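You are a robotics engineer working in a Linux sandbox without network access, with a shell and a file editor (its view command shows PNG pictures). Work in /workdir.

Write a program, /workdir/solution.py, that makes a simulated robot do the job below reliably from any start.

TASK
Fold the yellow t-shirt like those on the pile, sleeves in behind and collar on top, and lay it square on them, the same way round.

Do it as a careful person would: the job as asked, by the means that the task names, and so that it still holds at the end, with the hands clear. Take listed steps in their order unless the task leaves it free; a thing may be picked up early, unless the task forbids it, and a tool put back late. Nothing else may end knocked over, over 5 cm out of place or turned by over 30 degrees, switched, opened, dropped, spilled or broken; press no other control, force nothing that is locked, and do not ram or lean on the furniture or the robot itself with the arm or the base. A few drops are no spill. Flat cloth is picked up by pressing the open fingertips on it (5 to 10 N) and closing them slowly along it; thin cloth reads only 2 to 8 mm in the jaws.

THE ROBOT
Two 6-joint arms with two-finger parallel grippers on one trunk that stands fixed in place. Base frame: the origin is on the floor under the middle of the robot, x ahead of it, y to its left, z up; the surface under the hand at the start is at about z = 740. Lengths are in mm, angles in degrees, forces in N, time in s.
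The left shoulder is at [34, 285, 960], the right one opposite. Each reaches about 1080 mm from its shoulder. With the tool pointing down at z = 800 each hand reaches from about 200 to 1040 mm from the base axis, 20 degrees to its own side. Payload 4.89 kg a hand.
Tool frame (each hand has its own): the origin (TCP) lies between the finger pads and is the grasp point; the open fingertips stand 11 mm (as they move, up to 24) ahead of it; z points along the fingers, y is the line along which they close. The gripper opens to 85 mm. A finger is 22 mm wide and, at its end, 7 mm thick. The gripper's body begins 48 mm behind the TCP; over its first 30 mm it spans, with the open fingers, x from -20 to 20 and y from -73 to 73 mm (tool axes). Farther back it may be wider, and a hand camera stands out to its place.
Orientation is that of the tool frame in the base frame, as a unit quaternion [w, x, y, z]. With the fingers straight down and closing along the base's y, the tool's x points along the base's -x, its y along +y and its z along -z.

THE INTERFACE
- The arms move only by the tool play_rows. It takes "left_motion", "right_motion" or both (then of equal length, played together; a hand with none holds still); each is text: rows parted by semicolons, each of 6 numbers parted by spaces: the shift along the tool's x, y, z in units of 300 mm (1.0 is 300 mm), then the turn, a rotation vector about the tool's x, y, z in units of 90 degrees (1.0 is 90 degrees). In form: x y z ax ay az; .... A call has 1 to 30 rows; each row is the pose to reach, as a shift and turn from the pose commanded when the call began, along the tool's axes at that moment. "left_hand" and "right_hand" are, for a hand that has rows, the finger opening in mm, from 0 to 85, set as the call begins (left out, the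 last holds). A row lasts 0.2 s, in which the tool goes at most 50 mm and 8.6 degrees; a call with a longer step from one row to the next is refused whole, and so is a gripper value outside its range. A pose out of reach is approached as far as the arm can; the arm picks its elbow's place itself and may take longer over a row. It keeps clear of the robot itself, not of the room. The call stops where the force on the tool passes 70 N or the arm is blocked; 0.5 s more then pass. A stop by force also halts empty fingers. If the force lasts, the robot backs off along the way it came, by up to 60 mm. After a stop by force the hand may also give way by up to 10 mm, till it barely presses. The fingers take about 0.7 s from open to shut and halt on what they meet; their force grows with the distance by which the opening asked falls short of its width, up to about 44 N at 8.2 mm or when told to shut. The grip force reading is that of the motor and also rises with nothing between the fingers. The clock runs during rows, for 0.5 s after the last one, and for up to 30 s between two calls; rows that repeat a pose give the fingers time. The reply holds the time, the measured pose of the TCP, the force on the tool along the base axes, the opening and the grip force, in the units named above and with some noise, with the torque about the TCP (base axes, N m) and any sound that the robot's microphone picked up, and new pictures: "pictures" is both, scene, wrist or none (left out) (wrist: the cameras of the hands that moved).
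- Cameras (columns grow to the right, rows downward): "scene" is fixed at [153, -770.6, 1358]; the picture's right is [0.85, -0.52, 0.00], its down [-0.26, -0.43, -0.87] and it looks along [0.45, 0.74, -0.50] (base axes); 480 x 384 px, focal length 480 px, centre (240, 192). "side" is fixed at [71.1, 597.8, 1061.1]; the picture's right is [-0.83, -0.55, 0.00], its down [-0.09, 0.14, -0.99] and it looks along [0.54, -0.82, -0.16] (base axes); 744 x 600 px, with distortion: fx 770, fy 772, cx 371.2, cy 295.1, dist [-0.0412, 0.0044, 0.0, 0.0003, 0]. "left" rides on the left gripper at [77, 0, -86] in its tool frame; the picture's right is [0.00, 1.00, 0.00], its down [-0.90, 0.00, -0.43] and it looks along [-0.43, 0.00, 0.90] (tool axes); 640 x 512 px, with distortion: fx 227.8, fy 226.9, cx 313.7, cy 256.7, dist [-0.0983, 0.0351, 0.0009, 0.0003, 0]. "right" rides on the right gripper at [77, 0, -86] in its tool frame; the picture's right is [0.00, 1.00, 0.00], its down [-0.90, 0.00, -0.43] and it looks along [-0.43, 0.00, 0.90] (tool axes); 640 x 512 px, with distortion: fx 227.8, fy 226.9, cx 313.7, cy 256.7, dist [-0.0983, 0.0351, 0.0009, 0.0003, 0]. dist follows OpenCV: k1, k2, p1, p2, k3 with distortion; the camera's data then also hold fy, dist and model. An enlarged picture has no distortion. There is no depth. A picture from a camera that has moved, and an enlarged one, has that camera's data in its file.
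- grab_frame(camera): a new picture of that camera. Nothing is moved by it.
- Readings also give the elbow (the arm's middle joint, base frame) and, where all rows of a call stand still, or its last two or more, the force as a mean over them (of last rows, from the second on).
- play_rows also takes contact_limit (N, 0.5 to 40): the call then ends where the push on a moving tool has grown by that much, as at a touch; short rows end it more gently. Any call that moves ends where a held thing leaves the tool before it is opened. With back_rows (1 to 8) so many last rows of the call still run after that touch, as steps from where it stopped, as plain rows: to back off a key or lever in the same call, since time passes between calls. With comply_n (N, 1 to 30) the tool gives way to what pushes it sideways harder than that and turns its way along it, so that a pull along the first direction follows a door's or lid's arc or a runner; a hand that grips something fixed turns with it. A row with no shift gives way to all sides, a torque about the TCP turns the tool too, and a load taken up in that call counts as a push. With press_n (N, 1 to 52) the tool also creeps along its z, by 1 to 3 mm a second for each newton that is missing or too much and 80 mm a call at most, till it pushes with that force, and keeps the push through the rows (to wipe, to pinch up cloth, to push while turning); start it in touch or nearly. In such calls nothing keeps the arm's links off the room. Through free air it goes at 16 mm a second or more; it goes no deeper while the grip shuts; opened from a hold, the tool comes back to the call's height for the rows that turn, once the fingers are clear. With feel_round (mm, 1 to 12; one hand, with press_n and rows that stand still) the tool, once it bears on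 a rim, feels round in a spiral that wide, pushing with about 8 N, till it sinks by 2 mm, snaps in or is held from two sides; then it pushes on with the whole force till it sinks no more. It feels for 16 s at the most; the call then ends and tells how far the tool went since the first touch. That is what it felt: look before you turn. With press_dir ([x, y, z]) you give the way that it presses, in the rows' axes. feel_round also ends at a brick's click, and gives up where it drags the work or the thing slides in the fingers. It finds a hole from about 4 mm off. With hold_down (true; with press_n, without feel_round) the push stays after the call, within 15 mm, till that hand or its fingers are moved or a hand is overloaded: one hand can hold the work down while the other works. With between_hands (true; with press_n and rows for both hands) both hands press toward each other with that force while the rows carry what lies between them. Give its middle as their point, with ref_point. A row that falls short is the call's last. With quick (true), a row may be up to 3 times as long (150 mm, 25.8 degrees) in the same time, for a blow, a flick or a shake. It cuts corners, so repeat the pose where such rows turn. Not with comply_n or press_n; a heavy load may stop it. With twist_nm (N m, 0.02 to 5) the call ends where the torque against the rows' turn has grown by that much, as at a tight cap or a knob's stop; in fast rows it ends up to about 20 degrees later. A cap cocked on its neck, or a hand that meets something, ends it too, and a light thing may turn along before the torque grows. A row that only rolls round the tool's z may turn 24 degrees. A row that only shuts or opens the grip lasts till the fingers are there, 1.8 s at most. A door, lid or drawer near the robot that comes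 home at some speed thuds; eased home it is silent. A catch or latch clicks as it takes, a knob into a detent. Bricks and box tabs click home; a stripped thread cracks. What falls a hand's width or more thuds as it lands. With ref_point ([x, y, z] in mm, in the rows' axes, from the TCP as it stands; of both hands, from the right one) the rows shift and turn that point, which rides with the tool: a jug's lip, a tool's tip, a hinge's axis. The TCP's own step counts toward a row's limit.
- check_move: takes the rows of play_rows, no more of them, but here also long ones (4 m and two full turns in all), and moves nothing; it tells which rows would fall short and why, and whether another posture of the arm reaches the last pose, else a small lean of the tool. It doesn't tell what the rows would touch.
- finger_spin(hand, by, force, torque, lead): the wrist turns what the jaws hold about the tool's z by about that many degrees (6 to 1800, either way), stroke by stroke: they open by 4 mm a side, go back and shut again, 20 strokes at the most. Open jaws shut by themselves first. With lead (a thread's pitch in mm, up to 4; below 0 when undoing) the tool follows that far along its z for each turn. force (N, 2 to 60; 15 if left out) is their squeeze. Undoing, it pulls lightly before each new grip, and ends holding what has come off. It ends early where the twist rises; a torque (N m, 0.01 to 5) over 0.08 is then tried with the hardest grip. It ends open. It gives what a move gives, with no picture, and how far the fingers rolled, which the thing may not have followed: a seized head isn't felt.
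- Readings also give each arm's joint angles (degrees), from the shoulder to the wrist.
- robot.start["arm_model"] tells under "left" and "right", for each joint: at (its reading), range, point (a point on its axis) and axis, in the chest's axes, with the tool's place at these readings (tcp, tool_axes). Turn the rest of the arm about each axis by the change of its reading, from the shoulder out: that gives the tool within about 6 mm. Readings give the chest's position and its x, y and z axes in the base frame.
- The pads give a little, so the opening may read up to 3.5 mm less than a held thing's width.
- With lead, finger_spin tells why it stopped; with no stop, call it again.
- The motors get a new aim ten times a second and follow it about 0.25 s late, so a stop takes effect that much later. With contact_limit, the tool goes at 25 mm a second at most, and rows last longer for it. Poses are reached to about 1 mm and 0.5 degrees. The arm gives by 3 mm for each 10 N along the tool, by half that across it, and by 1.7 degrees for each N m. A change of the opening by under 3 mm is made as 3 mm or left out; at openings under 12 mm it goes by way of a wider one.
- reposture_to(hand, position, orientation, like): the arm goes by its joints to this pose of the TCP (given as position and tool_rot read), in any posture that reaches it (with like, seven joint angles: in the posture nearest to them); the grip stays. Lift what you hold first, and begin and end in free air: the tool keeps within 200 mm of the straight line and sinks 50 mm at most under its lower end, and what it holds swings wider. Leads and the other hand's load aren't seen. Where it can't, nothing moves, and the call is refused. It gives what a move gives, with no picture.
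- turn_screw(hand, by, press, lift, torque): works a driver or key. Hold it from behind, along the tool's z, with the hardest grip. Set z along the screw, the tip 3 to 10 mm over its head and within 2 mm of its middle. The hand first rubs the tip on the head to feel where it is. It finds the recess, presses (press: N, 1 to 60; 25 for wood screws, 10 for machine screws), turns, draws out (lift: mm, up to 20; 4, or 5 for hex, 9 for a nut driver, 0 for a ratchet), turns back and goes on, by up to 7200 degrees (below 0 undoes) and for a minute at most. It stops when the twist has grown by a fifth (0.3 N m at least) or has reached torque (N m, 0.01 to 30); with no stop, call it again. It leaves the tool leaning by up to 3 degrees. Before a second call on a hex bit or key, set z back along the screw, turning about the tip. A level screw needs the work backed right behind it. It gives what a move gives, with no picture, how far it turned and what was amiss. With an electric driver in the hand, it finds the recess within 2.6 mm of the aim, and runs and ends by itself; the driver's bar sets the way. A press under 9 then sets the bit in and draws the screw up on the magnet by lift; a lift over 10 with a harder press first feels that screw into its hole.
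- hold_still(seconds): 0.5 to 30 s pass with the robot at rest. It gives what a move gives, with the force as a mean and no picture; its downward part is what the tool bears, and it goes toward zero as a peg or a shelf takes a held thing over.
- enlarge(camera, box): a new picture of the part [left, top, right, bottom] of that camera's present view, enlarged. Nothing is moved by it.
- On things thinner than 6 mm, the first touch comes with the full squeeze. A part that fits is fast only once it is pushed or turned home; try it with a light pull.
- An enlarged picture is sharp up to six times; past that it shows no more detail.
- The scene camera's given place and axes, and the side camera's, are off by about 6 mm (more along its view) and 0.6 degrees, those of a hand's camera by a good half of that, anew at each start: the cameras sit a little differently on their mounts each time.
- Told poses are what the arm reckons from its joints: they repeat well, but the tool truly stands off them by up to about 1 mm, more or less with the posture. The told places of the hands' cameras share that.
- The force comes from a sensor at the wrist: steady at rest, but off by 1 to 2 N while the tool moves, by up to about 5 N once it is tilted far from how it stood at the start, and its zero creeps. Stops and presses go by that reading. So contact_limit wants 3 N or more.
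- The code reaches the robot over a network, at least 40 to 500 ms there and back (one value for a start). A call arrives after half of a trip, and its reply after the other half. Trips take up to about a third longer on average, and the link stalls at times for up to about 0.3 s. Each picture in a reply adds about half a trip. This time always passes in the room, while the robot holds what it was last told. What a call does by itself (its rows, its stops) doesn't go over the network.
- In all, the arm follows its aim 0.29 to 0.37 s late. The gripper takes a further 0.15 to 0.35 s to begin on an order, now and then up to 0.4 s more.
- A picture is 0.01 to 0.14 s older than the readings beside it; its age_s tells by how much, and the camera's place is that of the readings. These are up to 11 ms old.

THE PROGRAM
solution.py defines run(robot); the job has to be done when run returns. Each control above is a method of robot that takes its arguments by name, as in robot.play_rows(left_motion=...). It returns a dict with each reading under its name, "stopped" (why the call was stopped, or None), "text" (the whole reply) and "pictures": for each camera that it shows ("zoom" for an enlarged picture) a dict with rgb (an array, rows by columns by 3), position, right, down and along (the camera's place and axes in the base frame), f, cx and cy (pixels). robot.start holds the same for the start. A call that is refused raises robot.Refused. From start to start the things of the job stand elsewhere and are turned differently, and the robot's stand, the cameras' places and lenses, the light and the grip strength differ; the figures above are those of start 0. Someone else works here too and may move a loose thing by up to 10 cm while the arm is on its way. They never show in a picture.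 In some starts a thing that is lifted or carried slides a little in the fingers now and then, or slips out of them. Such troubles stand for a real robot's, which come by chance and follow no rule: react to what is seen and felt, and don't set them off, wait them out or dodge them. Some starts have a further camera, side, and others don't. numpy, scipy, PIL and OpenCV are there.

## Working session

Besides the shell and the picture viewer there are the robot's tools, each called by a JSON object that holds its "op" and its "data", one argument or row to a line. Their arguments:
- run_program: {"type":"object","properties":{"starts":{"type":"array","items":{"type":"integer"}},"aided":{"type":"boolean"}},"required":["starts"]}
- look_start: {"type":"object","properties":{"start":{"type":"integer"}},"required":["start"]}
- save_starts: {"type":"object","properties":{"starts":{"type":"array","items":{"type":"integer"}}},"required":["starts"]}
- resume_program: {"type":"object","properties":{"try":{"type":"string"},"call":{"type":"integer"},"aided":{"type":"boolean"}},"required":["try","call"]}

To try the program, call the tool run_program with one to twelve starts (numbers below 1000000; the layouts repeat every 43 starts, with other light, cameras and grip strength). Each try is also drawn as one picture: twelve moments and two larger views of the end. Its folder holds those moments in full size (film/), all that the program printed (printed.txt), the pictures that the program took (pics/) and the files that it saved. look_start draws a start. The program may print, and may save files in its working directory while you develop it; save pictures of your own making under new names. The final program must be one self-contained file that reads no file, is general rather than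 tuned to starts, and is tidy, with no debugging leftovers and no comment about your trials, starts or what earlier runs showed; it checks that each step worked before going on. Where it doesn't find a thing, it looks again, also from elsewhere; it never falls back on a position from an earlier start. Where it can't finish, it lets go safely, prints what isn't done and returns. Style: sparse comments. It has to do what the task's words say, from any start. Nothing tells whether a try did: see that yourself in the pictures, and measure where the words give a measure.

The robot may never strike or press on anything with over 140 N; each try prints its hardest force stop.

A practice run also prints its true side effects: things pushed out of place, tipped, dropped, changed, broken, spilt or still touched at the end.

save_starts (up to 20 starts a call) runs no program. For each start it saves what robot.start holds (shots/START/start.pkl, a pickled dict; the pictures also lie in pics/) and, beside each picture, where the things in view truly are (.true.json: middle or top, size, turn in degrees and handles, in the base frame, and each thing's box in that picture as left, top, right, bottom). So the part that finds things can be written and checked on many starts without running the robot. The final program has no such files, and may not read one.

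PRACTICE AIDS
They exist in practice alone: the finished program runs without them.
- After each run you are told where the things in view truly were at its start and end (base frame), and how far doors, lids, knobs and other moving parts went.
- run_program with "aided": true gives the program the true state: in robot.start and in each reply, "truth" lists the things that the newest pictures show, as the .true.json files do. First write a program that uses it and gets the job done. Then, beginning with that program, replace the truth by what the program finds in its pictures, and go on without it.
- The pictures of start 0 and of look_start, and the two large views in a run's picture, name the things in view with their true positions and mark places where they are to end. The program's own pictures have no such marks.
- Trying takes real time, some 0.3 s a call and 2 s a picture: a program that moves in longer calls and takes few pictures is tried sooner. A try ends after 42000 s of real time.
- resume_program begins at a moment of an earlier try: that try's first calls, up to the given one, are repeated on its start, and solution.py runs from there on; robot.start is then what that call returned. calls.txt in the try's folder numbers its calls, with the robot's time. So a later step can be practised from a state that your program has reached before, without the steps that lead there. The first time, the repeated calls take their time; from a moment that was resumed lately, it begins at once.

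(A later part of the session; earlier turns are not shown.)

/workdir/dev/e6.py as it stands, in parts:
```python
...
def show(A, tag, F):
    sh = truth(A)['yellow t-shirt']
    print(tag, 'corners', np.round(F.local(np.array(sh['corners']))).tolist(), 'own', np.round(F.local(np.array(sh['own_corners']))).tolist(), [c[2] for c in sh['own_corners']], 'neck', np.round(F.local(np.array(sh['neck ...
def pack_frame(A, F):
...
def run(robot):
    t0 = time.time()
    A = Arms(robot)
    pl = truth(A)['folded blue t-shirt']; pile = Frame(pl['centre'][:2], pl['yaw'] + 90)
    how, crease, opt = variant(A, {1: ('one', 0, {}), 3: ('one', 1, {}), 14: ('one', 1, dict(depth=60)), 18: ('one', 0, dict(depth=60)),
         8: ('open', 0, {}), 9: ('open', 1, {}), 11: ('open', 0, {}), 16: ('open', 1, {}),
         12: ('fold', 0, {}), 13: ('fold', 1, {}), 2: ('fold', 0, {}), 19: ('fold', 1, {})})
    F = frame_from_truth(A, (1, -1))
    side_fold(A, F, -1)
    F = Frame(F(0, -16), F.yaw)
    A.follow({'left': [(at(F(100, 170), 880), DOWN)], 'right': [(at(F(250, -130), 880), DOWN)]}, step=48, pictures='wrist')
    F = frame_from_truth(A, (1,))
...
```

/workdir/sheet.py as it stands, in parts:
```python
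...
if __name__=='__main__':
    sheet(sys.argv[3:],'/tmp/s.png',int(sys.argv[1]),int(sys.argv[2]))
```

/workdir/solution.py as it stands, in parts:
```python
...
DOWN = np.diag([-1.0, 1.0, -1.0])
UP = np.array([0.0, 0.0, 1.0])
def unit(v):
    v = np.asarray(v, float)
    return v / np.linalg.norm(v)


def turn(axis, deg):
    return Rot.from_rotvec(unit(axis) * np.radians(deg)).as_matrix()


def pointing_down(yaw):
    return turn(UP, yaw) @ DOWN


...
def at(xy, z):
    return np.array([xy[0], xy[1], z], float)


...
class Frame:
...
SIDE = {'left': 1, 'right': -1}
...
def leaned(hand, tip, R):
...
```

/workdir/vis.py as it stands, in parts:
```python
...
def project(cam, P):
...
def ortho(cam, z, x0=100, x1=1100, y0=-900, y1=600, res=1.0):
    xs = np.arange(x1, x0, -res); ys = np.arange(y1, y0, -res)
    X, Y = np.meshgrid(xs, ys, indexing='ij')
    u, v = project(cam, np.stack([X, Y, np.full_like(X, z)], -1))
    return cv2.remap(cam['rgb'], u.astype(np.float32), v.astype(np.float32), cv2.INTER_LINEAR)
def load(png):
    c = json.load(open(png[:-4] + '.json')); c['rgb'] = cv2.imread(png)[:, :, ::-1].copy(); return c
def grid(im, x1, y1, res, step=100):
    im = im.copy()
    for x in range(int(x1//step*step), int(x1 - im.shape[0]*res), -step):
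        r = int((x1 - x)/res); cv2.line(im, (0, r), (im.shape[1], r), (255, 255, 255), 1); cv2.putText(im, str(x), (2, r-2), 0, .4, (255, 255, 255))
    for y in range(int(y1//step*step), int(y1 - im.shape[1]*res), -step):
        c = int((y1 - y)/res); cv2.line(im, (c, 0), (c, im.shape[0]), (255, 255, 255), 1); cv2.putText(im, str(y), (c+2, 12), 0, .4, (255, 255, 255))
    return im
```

```bash
cd /workdir && grep -hE "t=[0-9.]+ [^N]" runs/00[4-8]*/printed.txt | cut -c1-260 | head -20; for s in 8 9 11 16 13 2 19; do echo == $s; grep -E "^(shut|hang|over|laid|want)" runs/008_start$s/printed.txt | tail -6 | sed -E 's/F=\[[^]]*\] //g' | cut -c1-200; done; cat runs/008_start2/calls.txt | cut -c1-150 | head -12; ls runs/008_start2/pics | head -30; nproc
```

```text
above t=19.9 stopped in row 1 (left hand): the arm was blocked (arm near the other arm); the commanded pose is now the measured one | l p=[397.7, 10.0, 867.9] F=[2.3, 2.1, -0.8] open=67.2 g=3.2 | r p=[642.4, 14.7, 821.7] F=[-0.4, 1.2, 1.0] open=54.1 g=2.0
half t=24.6 stopped in row 2 (left hand): the arm was blocked (arm near the other arm); the commanded pose is now the measured one | l p=[397.9, 1.9, 856.8] F=[1.8, 1.8, -0.7] open=0.0 g=18.4 | r p=[644.9, 10.4, 814.7] F=[-0.7, 1.1, 0.8] open=0.0 g=16.8
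above t=20.1 stopped in row 1 (left hand): the arm was blocked (arm near the other arm); the commanded pose is now the measured one | l p=[395.1, -56.6, 881.0] F=[-0.1, -0.1, -0.7] open=69.4 g=2.0 | r p=[632.0, -31.2, 842.2] F=[-1.2, -0.1, -0.8] open=65.1 g=2.
half t=24.7 stopped in row 1 (left hand): the arm was blocked (arm near the other arm); the commanded pose is now the measured one | l p=[396.2, -64.5, 869.9] F=[-0.1, 0.0, 0.0] open=0.0 g=35.9 | r p=[637.0, -39.0, 827.4] F=[-0.9, -0.1, 0.3] open=0.0 g=36.7
laid t=25.9 stopped in row 1 (left hand): the arm was blocked (arm near the other arm); the commanded pose is now the measured one | l p=[396.2, -64.5, 869.9] F=[-0.1, 0.2, -0.1] open=0.0 g=35.8 | r p=[637.0, -39.1, 827.4] F=[-0.8, -0.1, -0.1] open=0.0 g=36.8
laid t=137.8 stopped in row 1 (left hand): the arm was blocked (arm near the other arm); the commanded pose is now the measured one | l p=[262.0, -332.5, 1031.0] F=[0.0, -0.3, 0.0] open=3.5 g=25.1 | r p=[262.6, -498.8, 1030.7] F=[0.7, 0.6, -0.6] open=4.3 g=24.
== 8
shut t=97.9 None | l p=[546.2, 117.8, 770.2] open=6.0 g=20.7 | r p=[573.7, -35.4, 768.7] open=6.9 g=12.7
hang t=102.2 None | l p=[694.8, 149.0, 1025.1] open=5.2 g=20.6 | r p=[723.8, -14.7, 1025.1] open=5.2 g=20.5
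over t=108.6 None | l p=[358.7, -433.6, 1031.1] open=5.2 g=20.5 | r p=[399.6, -592.9, 1030.4] open=5.2 g=20.6
want {'left': array([ 357., -432., 1030.]), 'right': array([ 400., -593., 1031.])} tilt 15.000000000000043
laid t=112.6 None | l p=[543.1, -382.1, 820.6] open=5.2 g=21.2 | r p=[586.2, -540.0, 821.7] open=5.2 g=20.9
want {'left': array([ 543., -382.,  821.]), 'right': array([ 586., -543.,  822.])} tilt 15.000000000000043
== 9
shut t=121.1 None | l p=[532.9, 4.9, 769.4] open=4.4 g=40.8 | r p=[520.1, -150.7, 769.2] open=4.4 g=40.5
hang t=124.8 None | l p=[681.3, 2.1, 1020.9] open=4.4 g=40.7 | r p=[667.9, -162.7, 1024.0] open=4.4 g=40.7
over t=129.0 None | l p=[408.6, -340.7, 1028.2] open=4.0 g=41.3 | r p=[335.0, -489.4, 1027.5] open=4.0 g=40.9
want {'left': array([ 410., -341., 1027.]), 'right': array([ 334., -489., 1028.])} tilt 15.000000000000018
laid t=132.7 None | l p=[575.5, -421.7, 819.9] open=4.0 g=40.5 | r p=[503.2, -575.4, 822.4] open=4.4 g=40.8
want {'left': array([ 575., -422.,  820.]), 'right': array([ 503., -575.,  822.])} tilt 26.145329948539377
== 11
shut t=88.5 None | l p=[519.4, 23.5, 769.6] open=3.9 g=42.8 | r p=[491.7, -130.2, 770.0] open=3.6 g=43.1
hang t=92.4 None | l p=[670.4, 0.5, 1028.1] open=3.6 g=42.5 | r p=[641.0, -161.6, 1027.0] open=3.6 g=42.6
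over t=97.7 None | l p=[438.5, -387.4, 1030.7] open=3.6 g=42.9 | r p=[386.3, -544.8, 1029.5] open=3.6 g=42.9
want {'left': array([ 437., -387., 1031.]), 'right': array([ 386., -545., 1032.])} tilt 15.74841222056299
laid t=102.4 None | l p=[616.5, -439.5, 818.0] open=3.6 g=42.8 | r p=[571.1, -605.1, 822.0] open=3.6 g=43.1
want {'left': array([ 617., -439.,  818.]), 'right': array([ 570., -605.,  822.])} tilt 35.344220376596276
== 16
shut t=127.7 None | l p=[546.6, 2.6, 769.4] open=3.5 g=24.4 | r p=[548.6, -153.1, 769.2] open=4.9 g=24.7
hang t=131.7 None | l p=[699.6, 9.8, 1026.8] open=3.5 g=24.1 | r p=[701.4, -156.1, 1027.0] open=4.3 g=24.7
over t=136.9 None | l p=[261.9, -332.5, 1030.9] open=3.5 g=24.7 | r p=[262.5, -498.8, 1030.7] open=4.3 g=25.0
want {'left': array([ 245., -346., 1031.]), 'right': array([ 247., -512., 1032.])} tilt 15.000000000000018
laid t=137.8 stopped in row 1 (left hand): the arm was blocked (arm near the other arm); the commanded pose is now the measured one | l p=[262.0, -332.5, 1031.0] open=3.5 g=25.1 | r p=[262.6, -498.8, 
want {'left': array([ 439., -342.,  821.]), 'right': array([ 441., -508.,  822.])} tilt 15.000000000000018
== 13
shut t=112.2 None | l p=[709.3, -3.4, 771.4] open=6.5 g=31.0 | r p=[702.2, -143.2, 770.9] open=7.1 g=30.9
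hang t=116.0 None | l p=[550.3, 10.0, 1028.8] open=6.1 g=31.2 | r p=[545.0, -138.9, 1030.8] open=6.8 g=30.9
over t=118.9 None | l p=[560.0, -298.7, 1032.8] open=6.1 g=30.9 | r p=[600.6, -444.4, 1034.6] open=6.8 g=31.0
want {'left': array([ 560., -299., 1034.]), 'right': array([ 599., -444., 1035.])} tilt 15.000000000000018
laid t=122.6 None | l p=[346.4, -355.8, 822.0] open=6.1 g=31.3 | r p=[386.2, -501.3, 821.6] open=7.1 g=30.4
want {'left': array([ 346., -356.,  821.]), 'right': array([ 385., -501.,  822.])} tilt 15.000000000000018
== 2
shut t=76.7 None | l p=[780.4, -27.0, 769.3] open=6.5 g=29.9 | r p=[750.3, -162.1, 769.3] open=7.9 g=30.2
hang t=80.2 None | l p=[631.9, 11.7, 1020.7] open=6.0 g=29.7 | r p=[603.5, -134.8, 1023.1] open=7.7 g=29.3
over t=83.8 None | l p=[548.7, -374.7, 1023.7] open=6.0 g=30.3 | r p=[564.5, -526.2, 1026.9] open=7.7 g=30.1
want {'left': array([ 550., -374., 1025.]), 'right': array([ 565., -526., 1027.])} tilt 20.540475513739917
laid t=87.5 None | l p=[339.9, -395.0, 822.5] open=6.0 g=30.3 | r p=[351.5, -544.1, 822.0] open=7.7 g=29.2
want {'left': array([ 339., -395.,  821.]), 'right': array([ 352., -544.,  822.])} tilt 15.000000000000018
== 19
shut t=125.1 None | l p=[722.9, 21.2, 768.7] open=6.4 g=22.5 | r p=[710.1, -117.4, 770.1] open=7.6 g=27.7
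hang t=129.0 None | l p=[574.3, 42.5, 1021.9] open=6.0 g=21.1 | r p=[559.9, -105.6, 1022.2] open=7.2 g=27.5
over t=133.8 None | l p=[588.6, -464.9, 1020.5] open=6.0 g=21.1 | r p=[573.1, -622.8, 1030.4] open=7.2 g=27.8
want {'left': array([ 589., -465., 1020.]), 'right': array([ 571., -623., 1027.])} tilt 43.507017097760624
laid t=137.7 None | l p=[384.1, -441.5, 822.7] open=6.0 g=21.4 | r p=[359.7, -589.5, 821.8] open=7.2 g=28.0
want {'left': array([ 383., -441.,  821.]), 'right': array([ 360., -589.,  822.])} tilt 15.000000000000043
1 2.5 s play_rows
2 4.0 s play_rows
3 5.9 s play_rows
4 9.8 s play_rows
5 11.0 s play_rows
6 12.9 s play_rows
7 14.6 s play_rows
8 16.3 s play_rows
9 18.2 s play_rows
10 19.7 s play_rows
11 21.6 s play_rows
12 25.5 s play_rows
000_left.json
000_left.png
000_right.json
000_right.png
000_scene.json
000_scene.png
000_side.json
000_side.png
009_left.json
009_left.png
009_right.json
009_right.png
020_left.json
020_left.png
020_right.json
020_right.png
022_zoom.json
022_zoom.png
026_left.json
026_left.png
026_right.json
026_right.png
029_zoom.json
029_zoom.png
035_left.json
035_left.png
035_right.json
035_right.png
036_zoom.json
036_zoom.png
2
```

```bash
cd /workdir && python3 - <<'E'
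import pickle, numpy as np
for k in range(0,30):
    d=pickle.load(open(f'shots/{k}/start.pkl','rb'))
    p=d['pictures']
    print(k,d['left_position'],d['right_position'],d['left_tool_rot'],d['chest position'],list(p), round(p['left']['f']), p['left']['rgb'].shape, np.round(p['left']['dist'],3).tolist())
print({k:v for k,v in p['left'].items() if k!='rgb'})
E
cat vis.py
```

```text
0 [611.6, 176.6, 988.0] [635.3, -464.8, 987.5] [0.0, 0.0, 1.0, 0.0] [-0.1, 0.1, 959.9] ['scene', 'right', 'left', 'side'] 228 (512, 640, 3) [-0.098, 0.035, 0.001, 0.0, 0.0]
1 [654.7, 359.2, 1001.3] [551.5, -99.5, 1041.2] [0.0, 0.0, 1.0, 0.0] [-0.0, -0.0, 960.1] ['scene', 'right', 'left', 'side'] 228 (512, 640, 3) [-0.098, 0.035, 0.001, 0.0, 0.0]
2 [552.6, 96.7, 975.1] [567.0, -386.1, 1059.5] [0.0, -0.001, 1.0, 0.0] [0.1, -0.0, 960.0] ['scene', 'right', 'left', 'side'] 228 (512, 640, 3) [-0.098, 0.035, 0.001, 0.0, 0.0]
3 [653.4, 392.8, 1013.8] [549.8, -109.9, 1070.1] [0.001, 0.001, 1.0, 0.0] [-0.1, 0.0, 959.9] ['scene', 'right', 'left', 'side'] 228 (512, 640, 3) [-0.098, 0.035, 0.001, 0.0, 0.0]
4 [540.3, 150.7, 1080.6] [523.1, -321.9, 992.6] [0.001, -0.001, 1.0, 0.0] [0.0, 0.1, 960.0] ['scene', 'right', 'left', 'side'] 228 (512, 640, 3) [-0.098, 0.035, 0.001, 0.0, 0.0]
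5 [509.5, 233.8, 1003.0] [530.5, -180.8, 1004.2] [-0.001, -0.001, 1.0, 0.0] [0.1, 0.1, 959.9] ['scene', 'right', 'left', 'side'] 228 (512, 640, 3) [-0.098, 0.035, 0.001, 0.0, 0.0]
6 [601.8, 312.3, 1027.0] [627.1, -193.6, 1075.6] [0.0, 0.0, 1.0, 0.0] [-0.0, -0.0, 960.1] ['scene', 'right', 'left', 'side'] 228 (512, 640, 3) [-0.098, 0.035, 0.001, 0.0, 0.0]
7 [647.6, 283.4, 992.1] [517.2, -216.6, 1049.8] [0.0, 0.0, 1.0, 0.0] [0.2, 0.1, 960.1] ['scene', 'right', 'left', 'side'] 228 (512, 640, 3) [-0.098, 0.035, 0.001, 0.0, 0.0]
8 [669.2, 288.9, 986.5] [712.7, -353.5, 1034.2] [0.0, 0.0, 1.0, 0.0] [-0.2, -0.1, 960.1] ['scene', 'right', 'left', 'side'] 228 (512, 640, 3) [-0.098, 0.035, 0.001, 0.0, 0.0]
9 [666.7, 192.0, 1045.1] [582.5, -329.0, 1009.4] [0.0, 0.0, 1.0, 0.0] [0.1, -0.1, 959.9] ['scene', 'right', 'left', 'side'] 228 (512, 640, 3) [-0.098, 0.035, 0.001, 0.0, 0.0]
10 [549.9, 109.8, 1071.1] [470.8, -377.7, 1041.1] [0.0, 0.0, 1.0, 0.0] [0.0, -0.1, 960.0] ['scene', 'right', 'left', 'side'] 228 (512, 640, 3) [-0.098, 0.035, 0.001, 0.0, 0.0]
11 [533.9, 171.0, 1048.9] [577.6, -431.5, 1029.9] [0.0, 0.0, 1.0, 0.0] [0.0, 0.0, 959.9] ['scene', 'right', 'left', 'side'] 228 (512, 640, 3) [-0.098, 0.035, 0.001, 0.0, 0.0]
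12 [581.7, 147.6, 1082.0] [593.3, -261.3, 973.4] [0.0, 0.0, 1.0, -0.001] [0.1, -0.1, 960.0] ['scene', 'right', 'left', 'side'] 228 (512, 640, 3) [-0.098, 0.035, 0.001, 0.0, 0.0]
13 [532.1, 177.4, 1081.2] [711.1, -349.9, 1035.1] [0.001, 0.0, 1.0, 0.0] [-0.1, 0.1, 960.2] ['scene', 'right', 'left', 'side'] 228 (512, 640, 3) [-0.098, 0.035, 0.001, 0.0, 0.0]
14 [630.2, 280.8, 1076.4] [657.8, -249.0, 1051.9] [0.0, 0.0, 1.0, 0.0] [0.1, -0.2, 960.0] ['scene', 'right', 'left', 'side'] 228 (512, 640, 3) [-0.098, 0.035, 0.001, 0.0, 0.0]
15 [533.7, 323.2, 1075.0] [564.6, -207.5, 1074.2] [0.0, 0.0, 1.0, 0.0] [-0.2, 0.1, 960.1] ['scene', 'right', 'left', 'side'] 228 (512, 640, 3) [-0.098, 0.035, 0.001, 0.0, 0.0]
16 [543.0, 135.2, 1073.5] [591.4, -389.4, 1056.1] [-0.001, -0.001, 1.0, 0.0] [-0.1, -0.1, 960.2] ['scene', 'right', 'left', 'side'] 228 (512, 640, 3) [-0.098, 0.035, 0.001, 0.0, 0.0]
17 [627.0, 233.3, 1076.7] [664.4, -224.6, 1025.2] [0.001, 0.0, 1.0, 0.0] [-0.0, 0.1, 960.1] ['scene', 'right', 'left', 'side'] 228 (512, 640, 3) [-0.098, 0.035, 0.001, 0.0, 0.0]
18 [538.1, 157.3, 1061.1] [599.4, -294.1, 1025.9] [0.0, 0.0, 1.0, 0.0] [0.0, 0.2, 959.9] ['scene', 'right', 'left', 'side'] 228 (512, 640, 3) [-0.098, 0.035, 0.001, 0.0, 0.0]
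19 [543.3, 137.8, 1005.4] [612.1, -340.1, 1062.2] [0.0, 0.0, 1.0, 0.0] [0.0, -0.1, 960.2] ['scene', 'right', 'left', 'side'] 228 (512, 640, 3) [-0.098, 0.035, 0.001, 0.0, 0.0]
20 [660.9, 201.2, 1037.6] [630.8, -322.7, 1068.9] [0.0, 0.0, 1.0, 0.0] [0.1, -0.1, 959.9] ['scene', 'right', 'left', 'side'] 228 (512, 640, 3) [-0.098, 0.035, 0.001, 0.0, 0.0]
21 [703.9, 206.2, 989.1] [527.0, -191.4, 1032.0] [0.0, 0.001, 1.0, 0.0] [-0.1, -0.0, 960.1] ['scene', 'right', 'left', 'side'] 228 (512, 640, 3) [-0.098, 0.035, 0.001, 0.0, 0.0]
22 [643.4, 484.1, 1030.4] [558.5, -46.3, 1019.4] [0.0, 0.0, 1.0, 0.0] [0.2, 0.1, 960.1] ['scene', 'right', 'left', 'side'] 228 (512, 640, 3) [-0.098, 0.035, 0.001, 0.0, 0.0]
23 [681.2, 339.7, 1022.0] [639.4, -116.4, 992.2] [0.0, 0.001, 1.0, 0.0] [-0.0, -0.0, 960.0] ['scene', 'right', 'left', 'side'] 228 (512, 640, 3) [-0.098, 0.035, 0.001, 0.0, 0.0]
24 [538.4, 402.5, 983.3] [669.3, -184.6, 1021.1] [0.0, 0.0, 1.0, 0.0] [0.1, -0.2, 960.1] ['scene', 'right', 'left', 'side'] 228 (512, 640, 3) [-0.098, 0.035, 0.001, 0.0, 0.0]
25 [573.8, 238.1, 1033.1] [658.1, -223.3, 1012.0] [0.0, 0.001, 1.0, 0.0] [0.2, -0.3, 960.0] ['scene', 'right', 'left', 'side'] 228 (512, 640, 3) [-0.098, 0.035, 0.001, 0.0, 0.0]
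26 [679.3, 257.6, 1035.3] [672.2, -277.1, 996.1] [-0.001, 0.0, 1.0, 0.0] [0.0, 0.1, 960.0] ['scene', 'right', 'left', 'side'] 228 (512, 640, 3) [-0.098, 0.035, 0.001, 0.0, 0.0]
27 [665.2, 326.7, 996.4] [604.9, -170.1, 986.0] [0.0, -0.001, 1.0, 0.0] [0.0, 0.1, 960.2] ['scene', 'right', 'left', 'side'] 228 (512, 640, 3) [-0.098, 0.035, 0.001, 0.0, 0.0]
28 [629.0, 227.2, 1069.1] [696.5, -317.7, 1003.7] [0.0, 0.0, 1.0, 0.0] [-0.0, -0.1, 960.1] ['scene', 'right', 'left', 'side'] 228 (512, 640, 3) [-0.098, 0.035, 0.001, 0.0, 0.0]
29 [635.0, 254.8, 995.1] [541.5, -328.5, 1037.1] [0.0, 0.0, 1.0, 0.0] [-0.0, 0.0, 960.1] ['scene', 'right', 'left', 'side'] 228 (512, 640, 3) [-0.098, 0.035, 0.001, 0.0, 0.0]
{'position': array([ 557.5,  254.7, 1081.1]), 'right': array([ 1.8e-03,  1.0e+00, -1.0e-04]), 'down': array([ 0.9021, -0.0015,  0.4315]), 'along': array([ 4.315e-01, -9.000e-04, -9.021e-01]), 'f': 227.8, 'cx': 313.7, 'cy': 256.7, 'fy': 226.9, 'dist': array([-0.0983,  0.0351,  0.0009,  0.0003,  0.    ]), 'model': 'radial', 'age_s': 0.018}
import numpy as np, cv2, json
def project(cam, P):
    d = np.asarray(P, float) - np.asarray(cam['position'], float)
    z = d @ np.asarray(cam['along'])
    zz = np.maximum(z, 1e-3)
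    x = d @ np.asarray(cam['right']) / zz
    y = d @ np.asarray(cam['down']) / zz
    r2 = x*x + y*y
    ok = (z > 1) & (r2 < 4.5)
    if cam.get('dist') is not None:
        k1, k2, p1, p2, k3 = cam['dist']
        g = 1 + r2*(k1 + r2*(k2 + r2*k3))
        x, y = x*g + 2*p1*x*y + p2*(r2 + 2*x*x), y*g + p1*(r2 + 2*y*y) + 2*p2*x*y
    u = np.where(ok, cam['cx'] + cam['f']*x, -1e4)
    v = np.where(ok, cam['cy'] + cam.get('fy', cam['f'])*y, -1e4)
    return u, v
def ortho(cam, z, x0=100, x1=1100, y0=-900, y1=600, res=1.0):
    xs = np.arange(x1, x0, -res); ys = np.arange(y1, y0, -res)
    X, Y = np.meshgrid(xs, ys, indexing='ij')
    u, v = project(cam, np.stack([X, Y, np.full_like(X, z)], -1))
    return cv2.remap(cam['rgb'], u.astype(np.float32), v.astype(np.float32), cv2.INTER_LINEAR)
def load(png):
    c = json.load(open(png[:-4] + '.json')); c['rgb'] = cv2.imread(png)[:, :, ::-1].copy(); return c
def grid(im, x1, y1, res, step=100):
    im = im.copy()
    for x in range(int(x1//step*step), int(x1 - im.shape[0]*res), -step):
        r = int((x1 - x)/res); cv2.line(im, (0, r), (im.shape[1], r), (255, 255, 255), 1); cv2.putText(im, str(x), (2, r-2), 0, .4, (255, 255, 255))
    for y in range(int(y1//step*step), int(y1 - im.shape[1]*res), -step):
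        c = int((y1 - y)/res); cv2.line(im, (c, 0), (c, im.shape[0]), (255, 255, 255), 1); cv2.putText(im, str(y), (c+2, 12), 0, .4, (255, 255, 255))
    return im
```

```bash
cd /workdir && python3 - <<'E'
import pickle, numpy as np, cv2
from vis import *
ims=[]
for k in (10,4,0,19,29,7,26,22):
    d=pickle.load(open(f'shots/{k}/start.pkl','rb'))
    c=d['pictures']['right']
    im=grid(ortho(c,740,100,1250,-1250,100,2.8),1250,100,2.8,200)
    cv2.putText(im,str(k),(20,40),0,1,(255,0,0),2)
    ims.append(im)
cv2.imwrite('/tmp/s.png',np.vstack([np.hstack(ims[:4]),np.hstack(ims[4:])])[:,:,::-1])
# colour statistics
import json,glob
rows=[]
for k in range(30):
    d=pickle.load(open(f'shots/{k}/start.pkl','rb'))
    T={}
    for f in glob.glob(f'shots/{k}/pics/*.true.json')+glob.glob(f'shots/{k}/*.true.json'):
        j=json.load(open(f))
        for t in (j if isinstance(j,list) else j.get('things',[])): T[t['name']]=t
    for h in ('left','right'):
        c=d['pictures'][h]; f=cv2.GaussianBlur(c['rgb'].astype('f4'),(0,0),2)
        sh=T['yellow t-shirt']; oc=np.array(sh['own_corners'])
        P=np.array([sh['centre'],T['folded blue t-shirt']['centre'],(oc[0]*0.7+oc[3]*0.3) if h=='right' else oc[1]*.7+oc[2]*.3])
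        u,v=project(c,P)
        rows.append([f[int(b),int(a)] if 0<=a<640 and 0<=b<300 else [np.nan]*3 for a,b in zip(u,v)])
rows=np.array(rows,float)
for i,n in enumerate(('yellow','blue','table')):
    x=rows[:,i]; x=x[~np.isnan(x[:,0])]; s=x.sum(1); ch=x/s[:,None]
    print(n,len(x),'sum',s.min().round(),s.max().round(),'chroma',ch.min(0).round(3),ch.max(0).round(3),'r-b',(ch[:,0]-ch[:,2]).min().round(2),(ch[:,0]-ch[:,2]).max().round(2),'sat',np.linalg.norm(ch-1/3,axis=1).min().round(3),np.linalg.norm(ch-1/3,axis=1).max().round(3))
E
```

```text
yellow 60 sum 90.0 586.0 chroma [0.358 0.336 0.154] [0.477 0.385 0.306] r-b 0.05 0.32 sat 0.038 0.231
blue 26 sum 186.0 335.0 chroma [0.217 0.314 0.427] [0.247 0.331 0.469] r-b -0.25 -0.18 sat 0.127 0.179
table 53 sum 234.0 560.0 chroma [0.295 0.359 0.296] [0.334 0.38  0.341] r-b -0.04 0.04 sat 0.037 0.058
```

View /tmp/s.png

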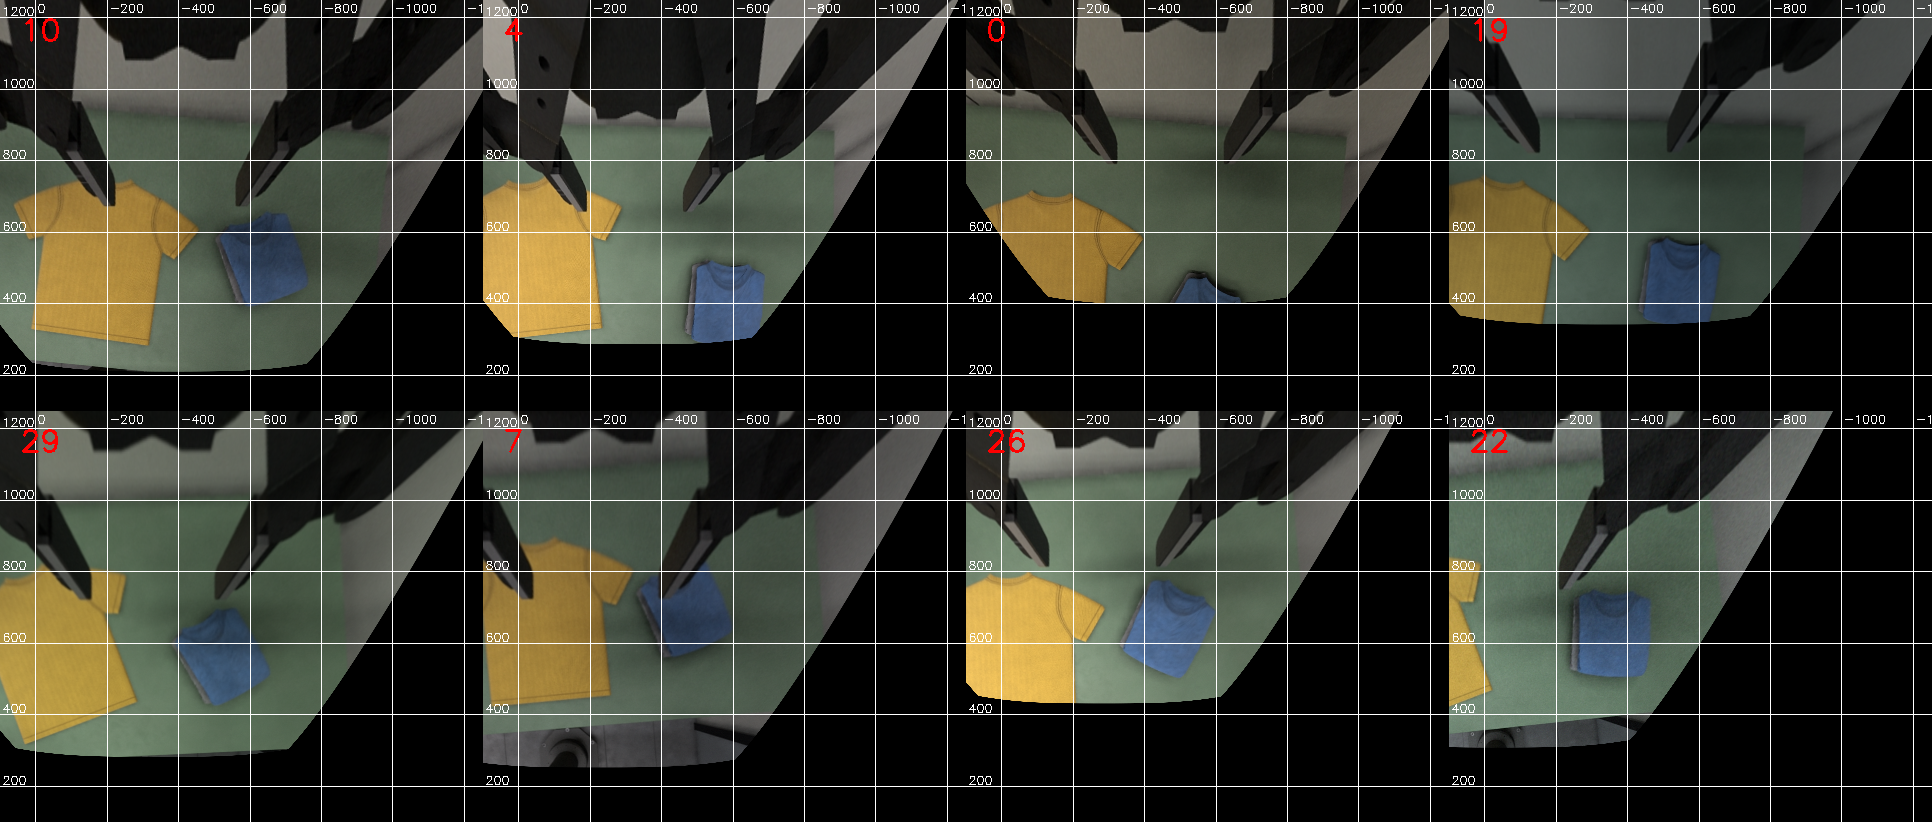

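```bash
cd /workdir && cp solution.py dev/e6full.py && cat > dev/kin.py <<'E'
import numpy as np
from e6full import unit, turn, at, UP, SIDE, pointing_down, DOWN, Frame, heading, leaned
def chain(hand, tip, R):
    s=SIDE[hand]; S=np.array([60,420*s,960.])
    W3=tip-266*R[:,2]; W=W3-S
    d=max(np.hypot(*W[:2]),135)
    az=np.arctan2(W[1],W[0])+s*np.arcsin(134/d)
    out=np.array([np.cos(az),np.sin(az),0]); a=np.cross(UP,out); n=-s*a
    e=unit(np.cross(R[:,2],a))
    W2=W3-100*e; W1=W2-127*n
    x,z=(W1-S)@out,(W1-S)[2]; D=min(np.hypot(x,z),816.9)
    th=np.arctan2(z,x)+np.arccos((425**2+D*D-392**2)/(2*425*D))
    E=S+425*(np.cos(th)*out+np.sin(th)*UP)
    caps={'base':(S-[0,0,160],S+[0,0,10],65),'sh':(S,S+145*n,62),'upper':(S+138*n,E+138*n,52),'elbow':(E+145*n,E+20*n,60),'fore':(E+7*n,W1,42),'w1':(W1-10*n,W2,42),'w2':(W2-10*e,W3,42),'w3':(W3-10*R[:,2],tip-110*R[:,2],42),
      'fing':(tip-80*R[:,2]+35*R[:,1],tip-80*R[:,2]-35*R[:,1],22),'cam':(tip-120*R[:,2],tip-120*R[:,2]+80*R[:,0],22)}
    return caps
def segd(a,b,c,d):
    t=np.linspace(0,1,25)[:,None]
    P=a+t*(b-a); u=d-c
    k=np.clip((P-c)@u/(u@u),0,1)[:,None]
    return np.linalg.norm(P-c-k*u,axis=1).min()
def gap(L,R):
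    A,B=chain('left',*L),chain('right',*R)
    return min((round(segd(*A[i][:2],*B[j][:2])-A[i][2]-B[j][2]),i,j) for i in A for j in B)
def pair(c,yaw,z,bl=0,br=0,al=15,ar=4,half=70):
    Q=Frame(c,yaw); o=[]
    for h,b,a in (('left',bl,al),('right',br,ar)):
        R=turn(at(Q.v,0),-b)@turn(at(Q.u,0),-SIDE[h]*a)@pointing_down(yaw-SIDE[h]*90)
        tip=at(Q(0,SIDE[h]*half),z)
        o.append((tip,leaned(h,tip,R)))
    return o
if __name__=='__main__':
    print('blocked',gap(*pair((262,-418),0,1007,half=79)))
    print('100 apart',gap(*pair((600,0),0,800,al=0,ar=0,half=50)))
    for k,c,y in ((12,(436,-453),-20),(13,(455,-407),15),(2,(437,-464),5),(16,(365,-429),1),(0,(363,-546),-32),(4,(404,-566),-7),(23,(456,-339),23),(28,(411,-460),-1),(21,(402,-502),-11),('x',(350,-450),30),('y',(350,-400),-30),('z',(350,-520),15)):
        P=Frame(c,y)
        print(k,*[(b,gap(*pair(P(-117,0),y,810,b,b))) for b in (20,0,-15,-30)], 'right leans left', gap(*pair(P(-117,0),y,810,0,0,30,-15)))
E
cd dev && python3 kin.py
```

```text
blocked (27, 'fing', 'upper')
100 apart (16, 'w2', 'w2')
12 (20, (47, 'w3', 'sh')) (0, (88, 'fing', 'sh')) (-15, (92, 'w3', 'w3')) (-30, (92, 'w3', 'w3')) right leans left (79, 'w3', 'w3')
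13 (20, (-41, 'w2', 'upper')) (0, (50, 'w2', 'upper')) (-15, (80, 'w3', 'w2')) (-30, (92, 'w3', 'w3')) right leans left (50, 'w3', 'w2')
2 (20, (-54, 'w2', 'upper')) (0, (31, 'w2', 'upper')) (-15, (80, 'w3', 'w2')) (-30, (92, 'w3', 'w3')) right leans left (48, 'w3', 'sh')
16 (20, (-62, 'w2', 'upper')) (0, (-38, 'w3', 'sh')) (-15, (8, 'fing', 'sh')) (-30, (40, 'fing', 'sh')) right leans left (-6, 'w3', 'sh')
0 (20, (-23, 'w3', 'sh')) (0, (20, 'w3', 'sh')) (-15, (45, 'fing', 'sh')) (-30, (68, 'fing', 'sh')) right leans left (66, 'fing', 'sh')
4 (20, (-80, 'w2', 'upper')) (0, (-9, 'w1', 'upper')) (-15, (47, 'w2', 'upper')) (-30, (99, 'w2', 'sh')) right leans left (16, 'w2', 'sh')
23 (20, (-26, 'w3', 'upper')) (0, (64, 'w3', 'sh')) (-15, (84, 'w3', 'w2')) (-30, (92, 'w3', 'w3')) right leans left (55, 'w3', 'w2')
28 (20, (-57, 'w3', 'upper')) (0, (8, 'w3', 'sh')) (-15, (57, 'fing', 'sh')) (-30, (91, 'fing', 'sh')) right leans left (38, 'w3', 'sh')
21 (20, (-46, 'w3', 'upper')) (0, (13, 'w3', 'sh')) (-15, (57, 'fing', 'sh')) (-30, (91, 'fing', 'sh')) right leans left (47, 'w3', 'sh')
x (20, (-77, 'w3', 'sh')) (0, (-85, 'w2', 'upper')) (-15, (-33, 'w2', 'upper')) (-30, (5, 'cam', 'sh')) right leans left (-85, 'w3', 'sh')
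y (20, (56, 'w3', 'w3')) (0, (69, 'w3', 'w3')) (-15, (71, 'fing', 'sh')) (-30, (78, 'fing', 'sh')) right leans left (59, 'w3', 'w3')
z (20, (-78, 'w3', 'sh')) (0, (-90, 'w2', 'upper')) (-15, (-33, 'w2', 'upper')) (-30, (18, 'cam', 'sh')) right leans left (-91, 'w2', 'upper')
```

```bash
cd /workdir/dev && cat > /tmp/k2.py <<'E'
import sys; sys.path.insert(0,'/workdir/dev')
from kin import *
for k,c,y in ((16,(365,-429),1),(0,(363,-546),-32),(4,(404,-566),-7),('x',(370,-450),30),('z',(360,-520),15)):
    P=Frame(c,y); print(k)
    for bl in (0,-15,-30,-45):
        print('  bl',bl,*['%d:%s'%(br,gap(*pair(P(-112,0),y,810,bl,br))) for br in (0,-15,-30,-45)])
E
python3 /tmp/k2.py; cd /workdir; python3 - <<'E'
import pickle, numpy as np, json, glob
# table near edge relative to the pile, for a feel of how near piles can come
for k in range(30):
    T={}
    for f in glob.glob(f'shots/{k}/pics/*.true.json')+glob.glob(f'shots/{k}/*.true.json'):
        j=json.load(open(f))
        for t in (j if isinstance(j,list) else j.get('things',[])): T[t['name']]=t
    a=np.array(T['yellow t-shirt']['centre']); b=np.array(T['folded blue t-shirt']['centre'])
    print(k,(b-a)[:2],end='; ')
E
```

```text
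16
  bl 0 0:(-33, 'w3', 'sh') -15:(-22, 'w3', 'sh') -30:(-5, 'w3', 'sh') -45:(6, 'w2', 'upper')
  bl -15 0:(2, 'fing', 'sh') -15:(12, 'fing', 'sh') -30:(29, 'fing', 'sh') -45:(40, 'fing', 'sh')
  bl -30 0:(17, 'fing', 'sh') -15:(29, 'fing', 'sh') -30:(46, 'fing', 'sh') -45:(57, 'fing', 'sh')
  bl -45 0:(37, 'fing', 'sh') -15:(49, 'fing', 'sh') -30:(66, 'fing', 'sh') -45:(78, 'fing', 'sh')
0
  bl 0 0:(25, 'w3', 'sh') -15:(31, 'w3', 'sh') -30:(39, 'w1', 'upper') -45:(38, 'w2', 'upper')
  bl -15 0:(44, 'fing', 'sh') -15:(50, 'fing', 'sh') -30:(62, 'fing', 'sh') -45:(69, 'fing', 'sh')
  bl -30 0:(56, 'fing', 'sh') -15:(62, 'fing', 'sh') -30:(73, 'fing', 'sh') -45:(80, 'fing', 'sh')
  bl -45 0:(70, 'fing', 'sh') -15:(75, 'fing', 'sh') -30:(85, 'fing', 'sh') -45:(92, 'fing', 'sh')
4
  bl 0 0:(-5, 'w1', 'upper') -15:(-3, 'w2', 'upper') -30:(-3, 'w2', 'upper') -45:(-6, 'w2', 'upper')
  bl -15 0:(47, 'w2', 'upper') -15:(51, 'w2', 'upper') -30:(52, 'w2', 'upper') -45:(47, 'w2', 'upper')
  bl -30 0:(71, 'fing', 'sh') -15:(93, 'fing', 'sh') -30:(104, 'w2', 'sh') -45:(100, 'w2', 'upper')
  bl -45 0:(84, 'fing', 'sh') -15:(104, 'fing', 'sh') -30:(115, 'w3', 'w3') -45:(114, 'w3', 'w3')
x
  bl 0 0:(-78, 'w2', 'upper') -15:(-69, 'w2', 'upper') -30:(-63, 'w2', 'upper') -45:(-62, 'w1', 'upper')
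  bl -15 0:(-23, 'w3', 'sh') -15:(-10, 'w2', 'upper') -30:(-4, 'w1', 'upper') -45:(-3, 'w2', 'upper')
  bl -30 0:(-3, 'cam', 'sh') -15:(8, 'cam', 'sh') -30:(26, 'cam', 'sh') -45:(40, 'cam', 'sh')
  bl -45 0:(21, 'cam', 'sh') -15:(31, 'cam', 'sh') -30:(46, 'cam', 'sh') -45:(60, 'cam', 'sh')
z
  bl 0 0:(-84, 'w2', 'upper') -15:(-79, 'w2', 'upper') -30:(-75, 'w1', 'upper') -45:(-75, 'w1', 'upper')
  bl -15 0:(-23, 'w2', 'upper') -15:(-20, 'w1', 'upper') -30:(-17, 'w1', 'upper') -45:(-17, 'w2', 'upper')
  bl -30 0:(3, 'cam', 'sh') -15:(15, 'cam', 'sh') -30:(31, 'cam', 'sh') -45:(39, 'w2', 'upper')
  bl -45 0:(27, 'cam', 'sh') -15:(38, 'cam', 'sh') -30:(53, 'cam', 'sh') -45:(66, 'cam', 'sh')
0 [-133. -419.]; 1 [ -13. -473.]; 2 [-157. -423.]; 3 [  46. -387.]; 4 [-142. -526.]; 5 [-125. -499.]; 6 [-117. -471.]; 7 [  11. -376.]; 8 [ -83. -536.]; 9 [ -67. -404.]; 10 [ -17. -431.]; 11 [   2. -456.]; 12 [-113. -477.]; 13 [ -69. -354.]; 14 [   6. -428.]; 15 [-157. -468.]; 16 [-201. -359.]; 17 [ -67. -543.]; 18 [ -53. -475.]; 19 [ -74. -510.]; 20 [ -84. -396.]; 21 [-198. -494.]; 22 [  -9. -545.]; 23 [ -97. -384.]; 24 [ -88. -521.]; 25 [   0. -456.]; 26 [  60. -417.]; 27 [  -3. -404.]; 28 [-214. -457.]; 29 [ -38. -457.]; 
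```

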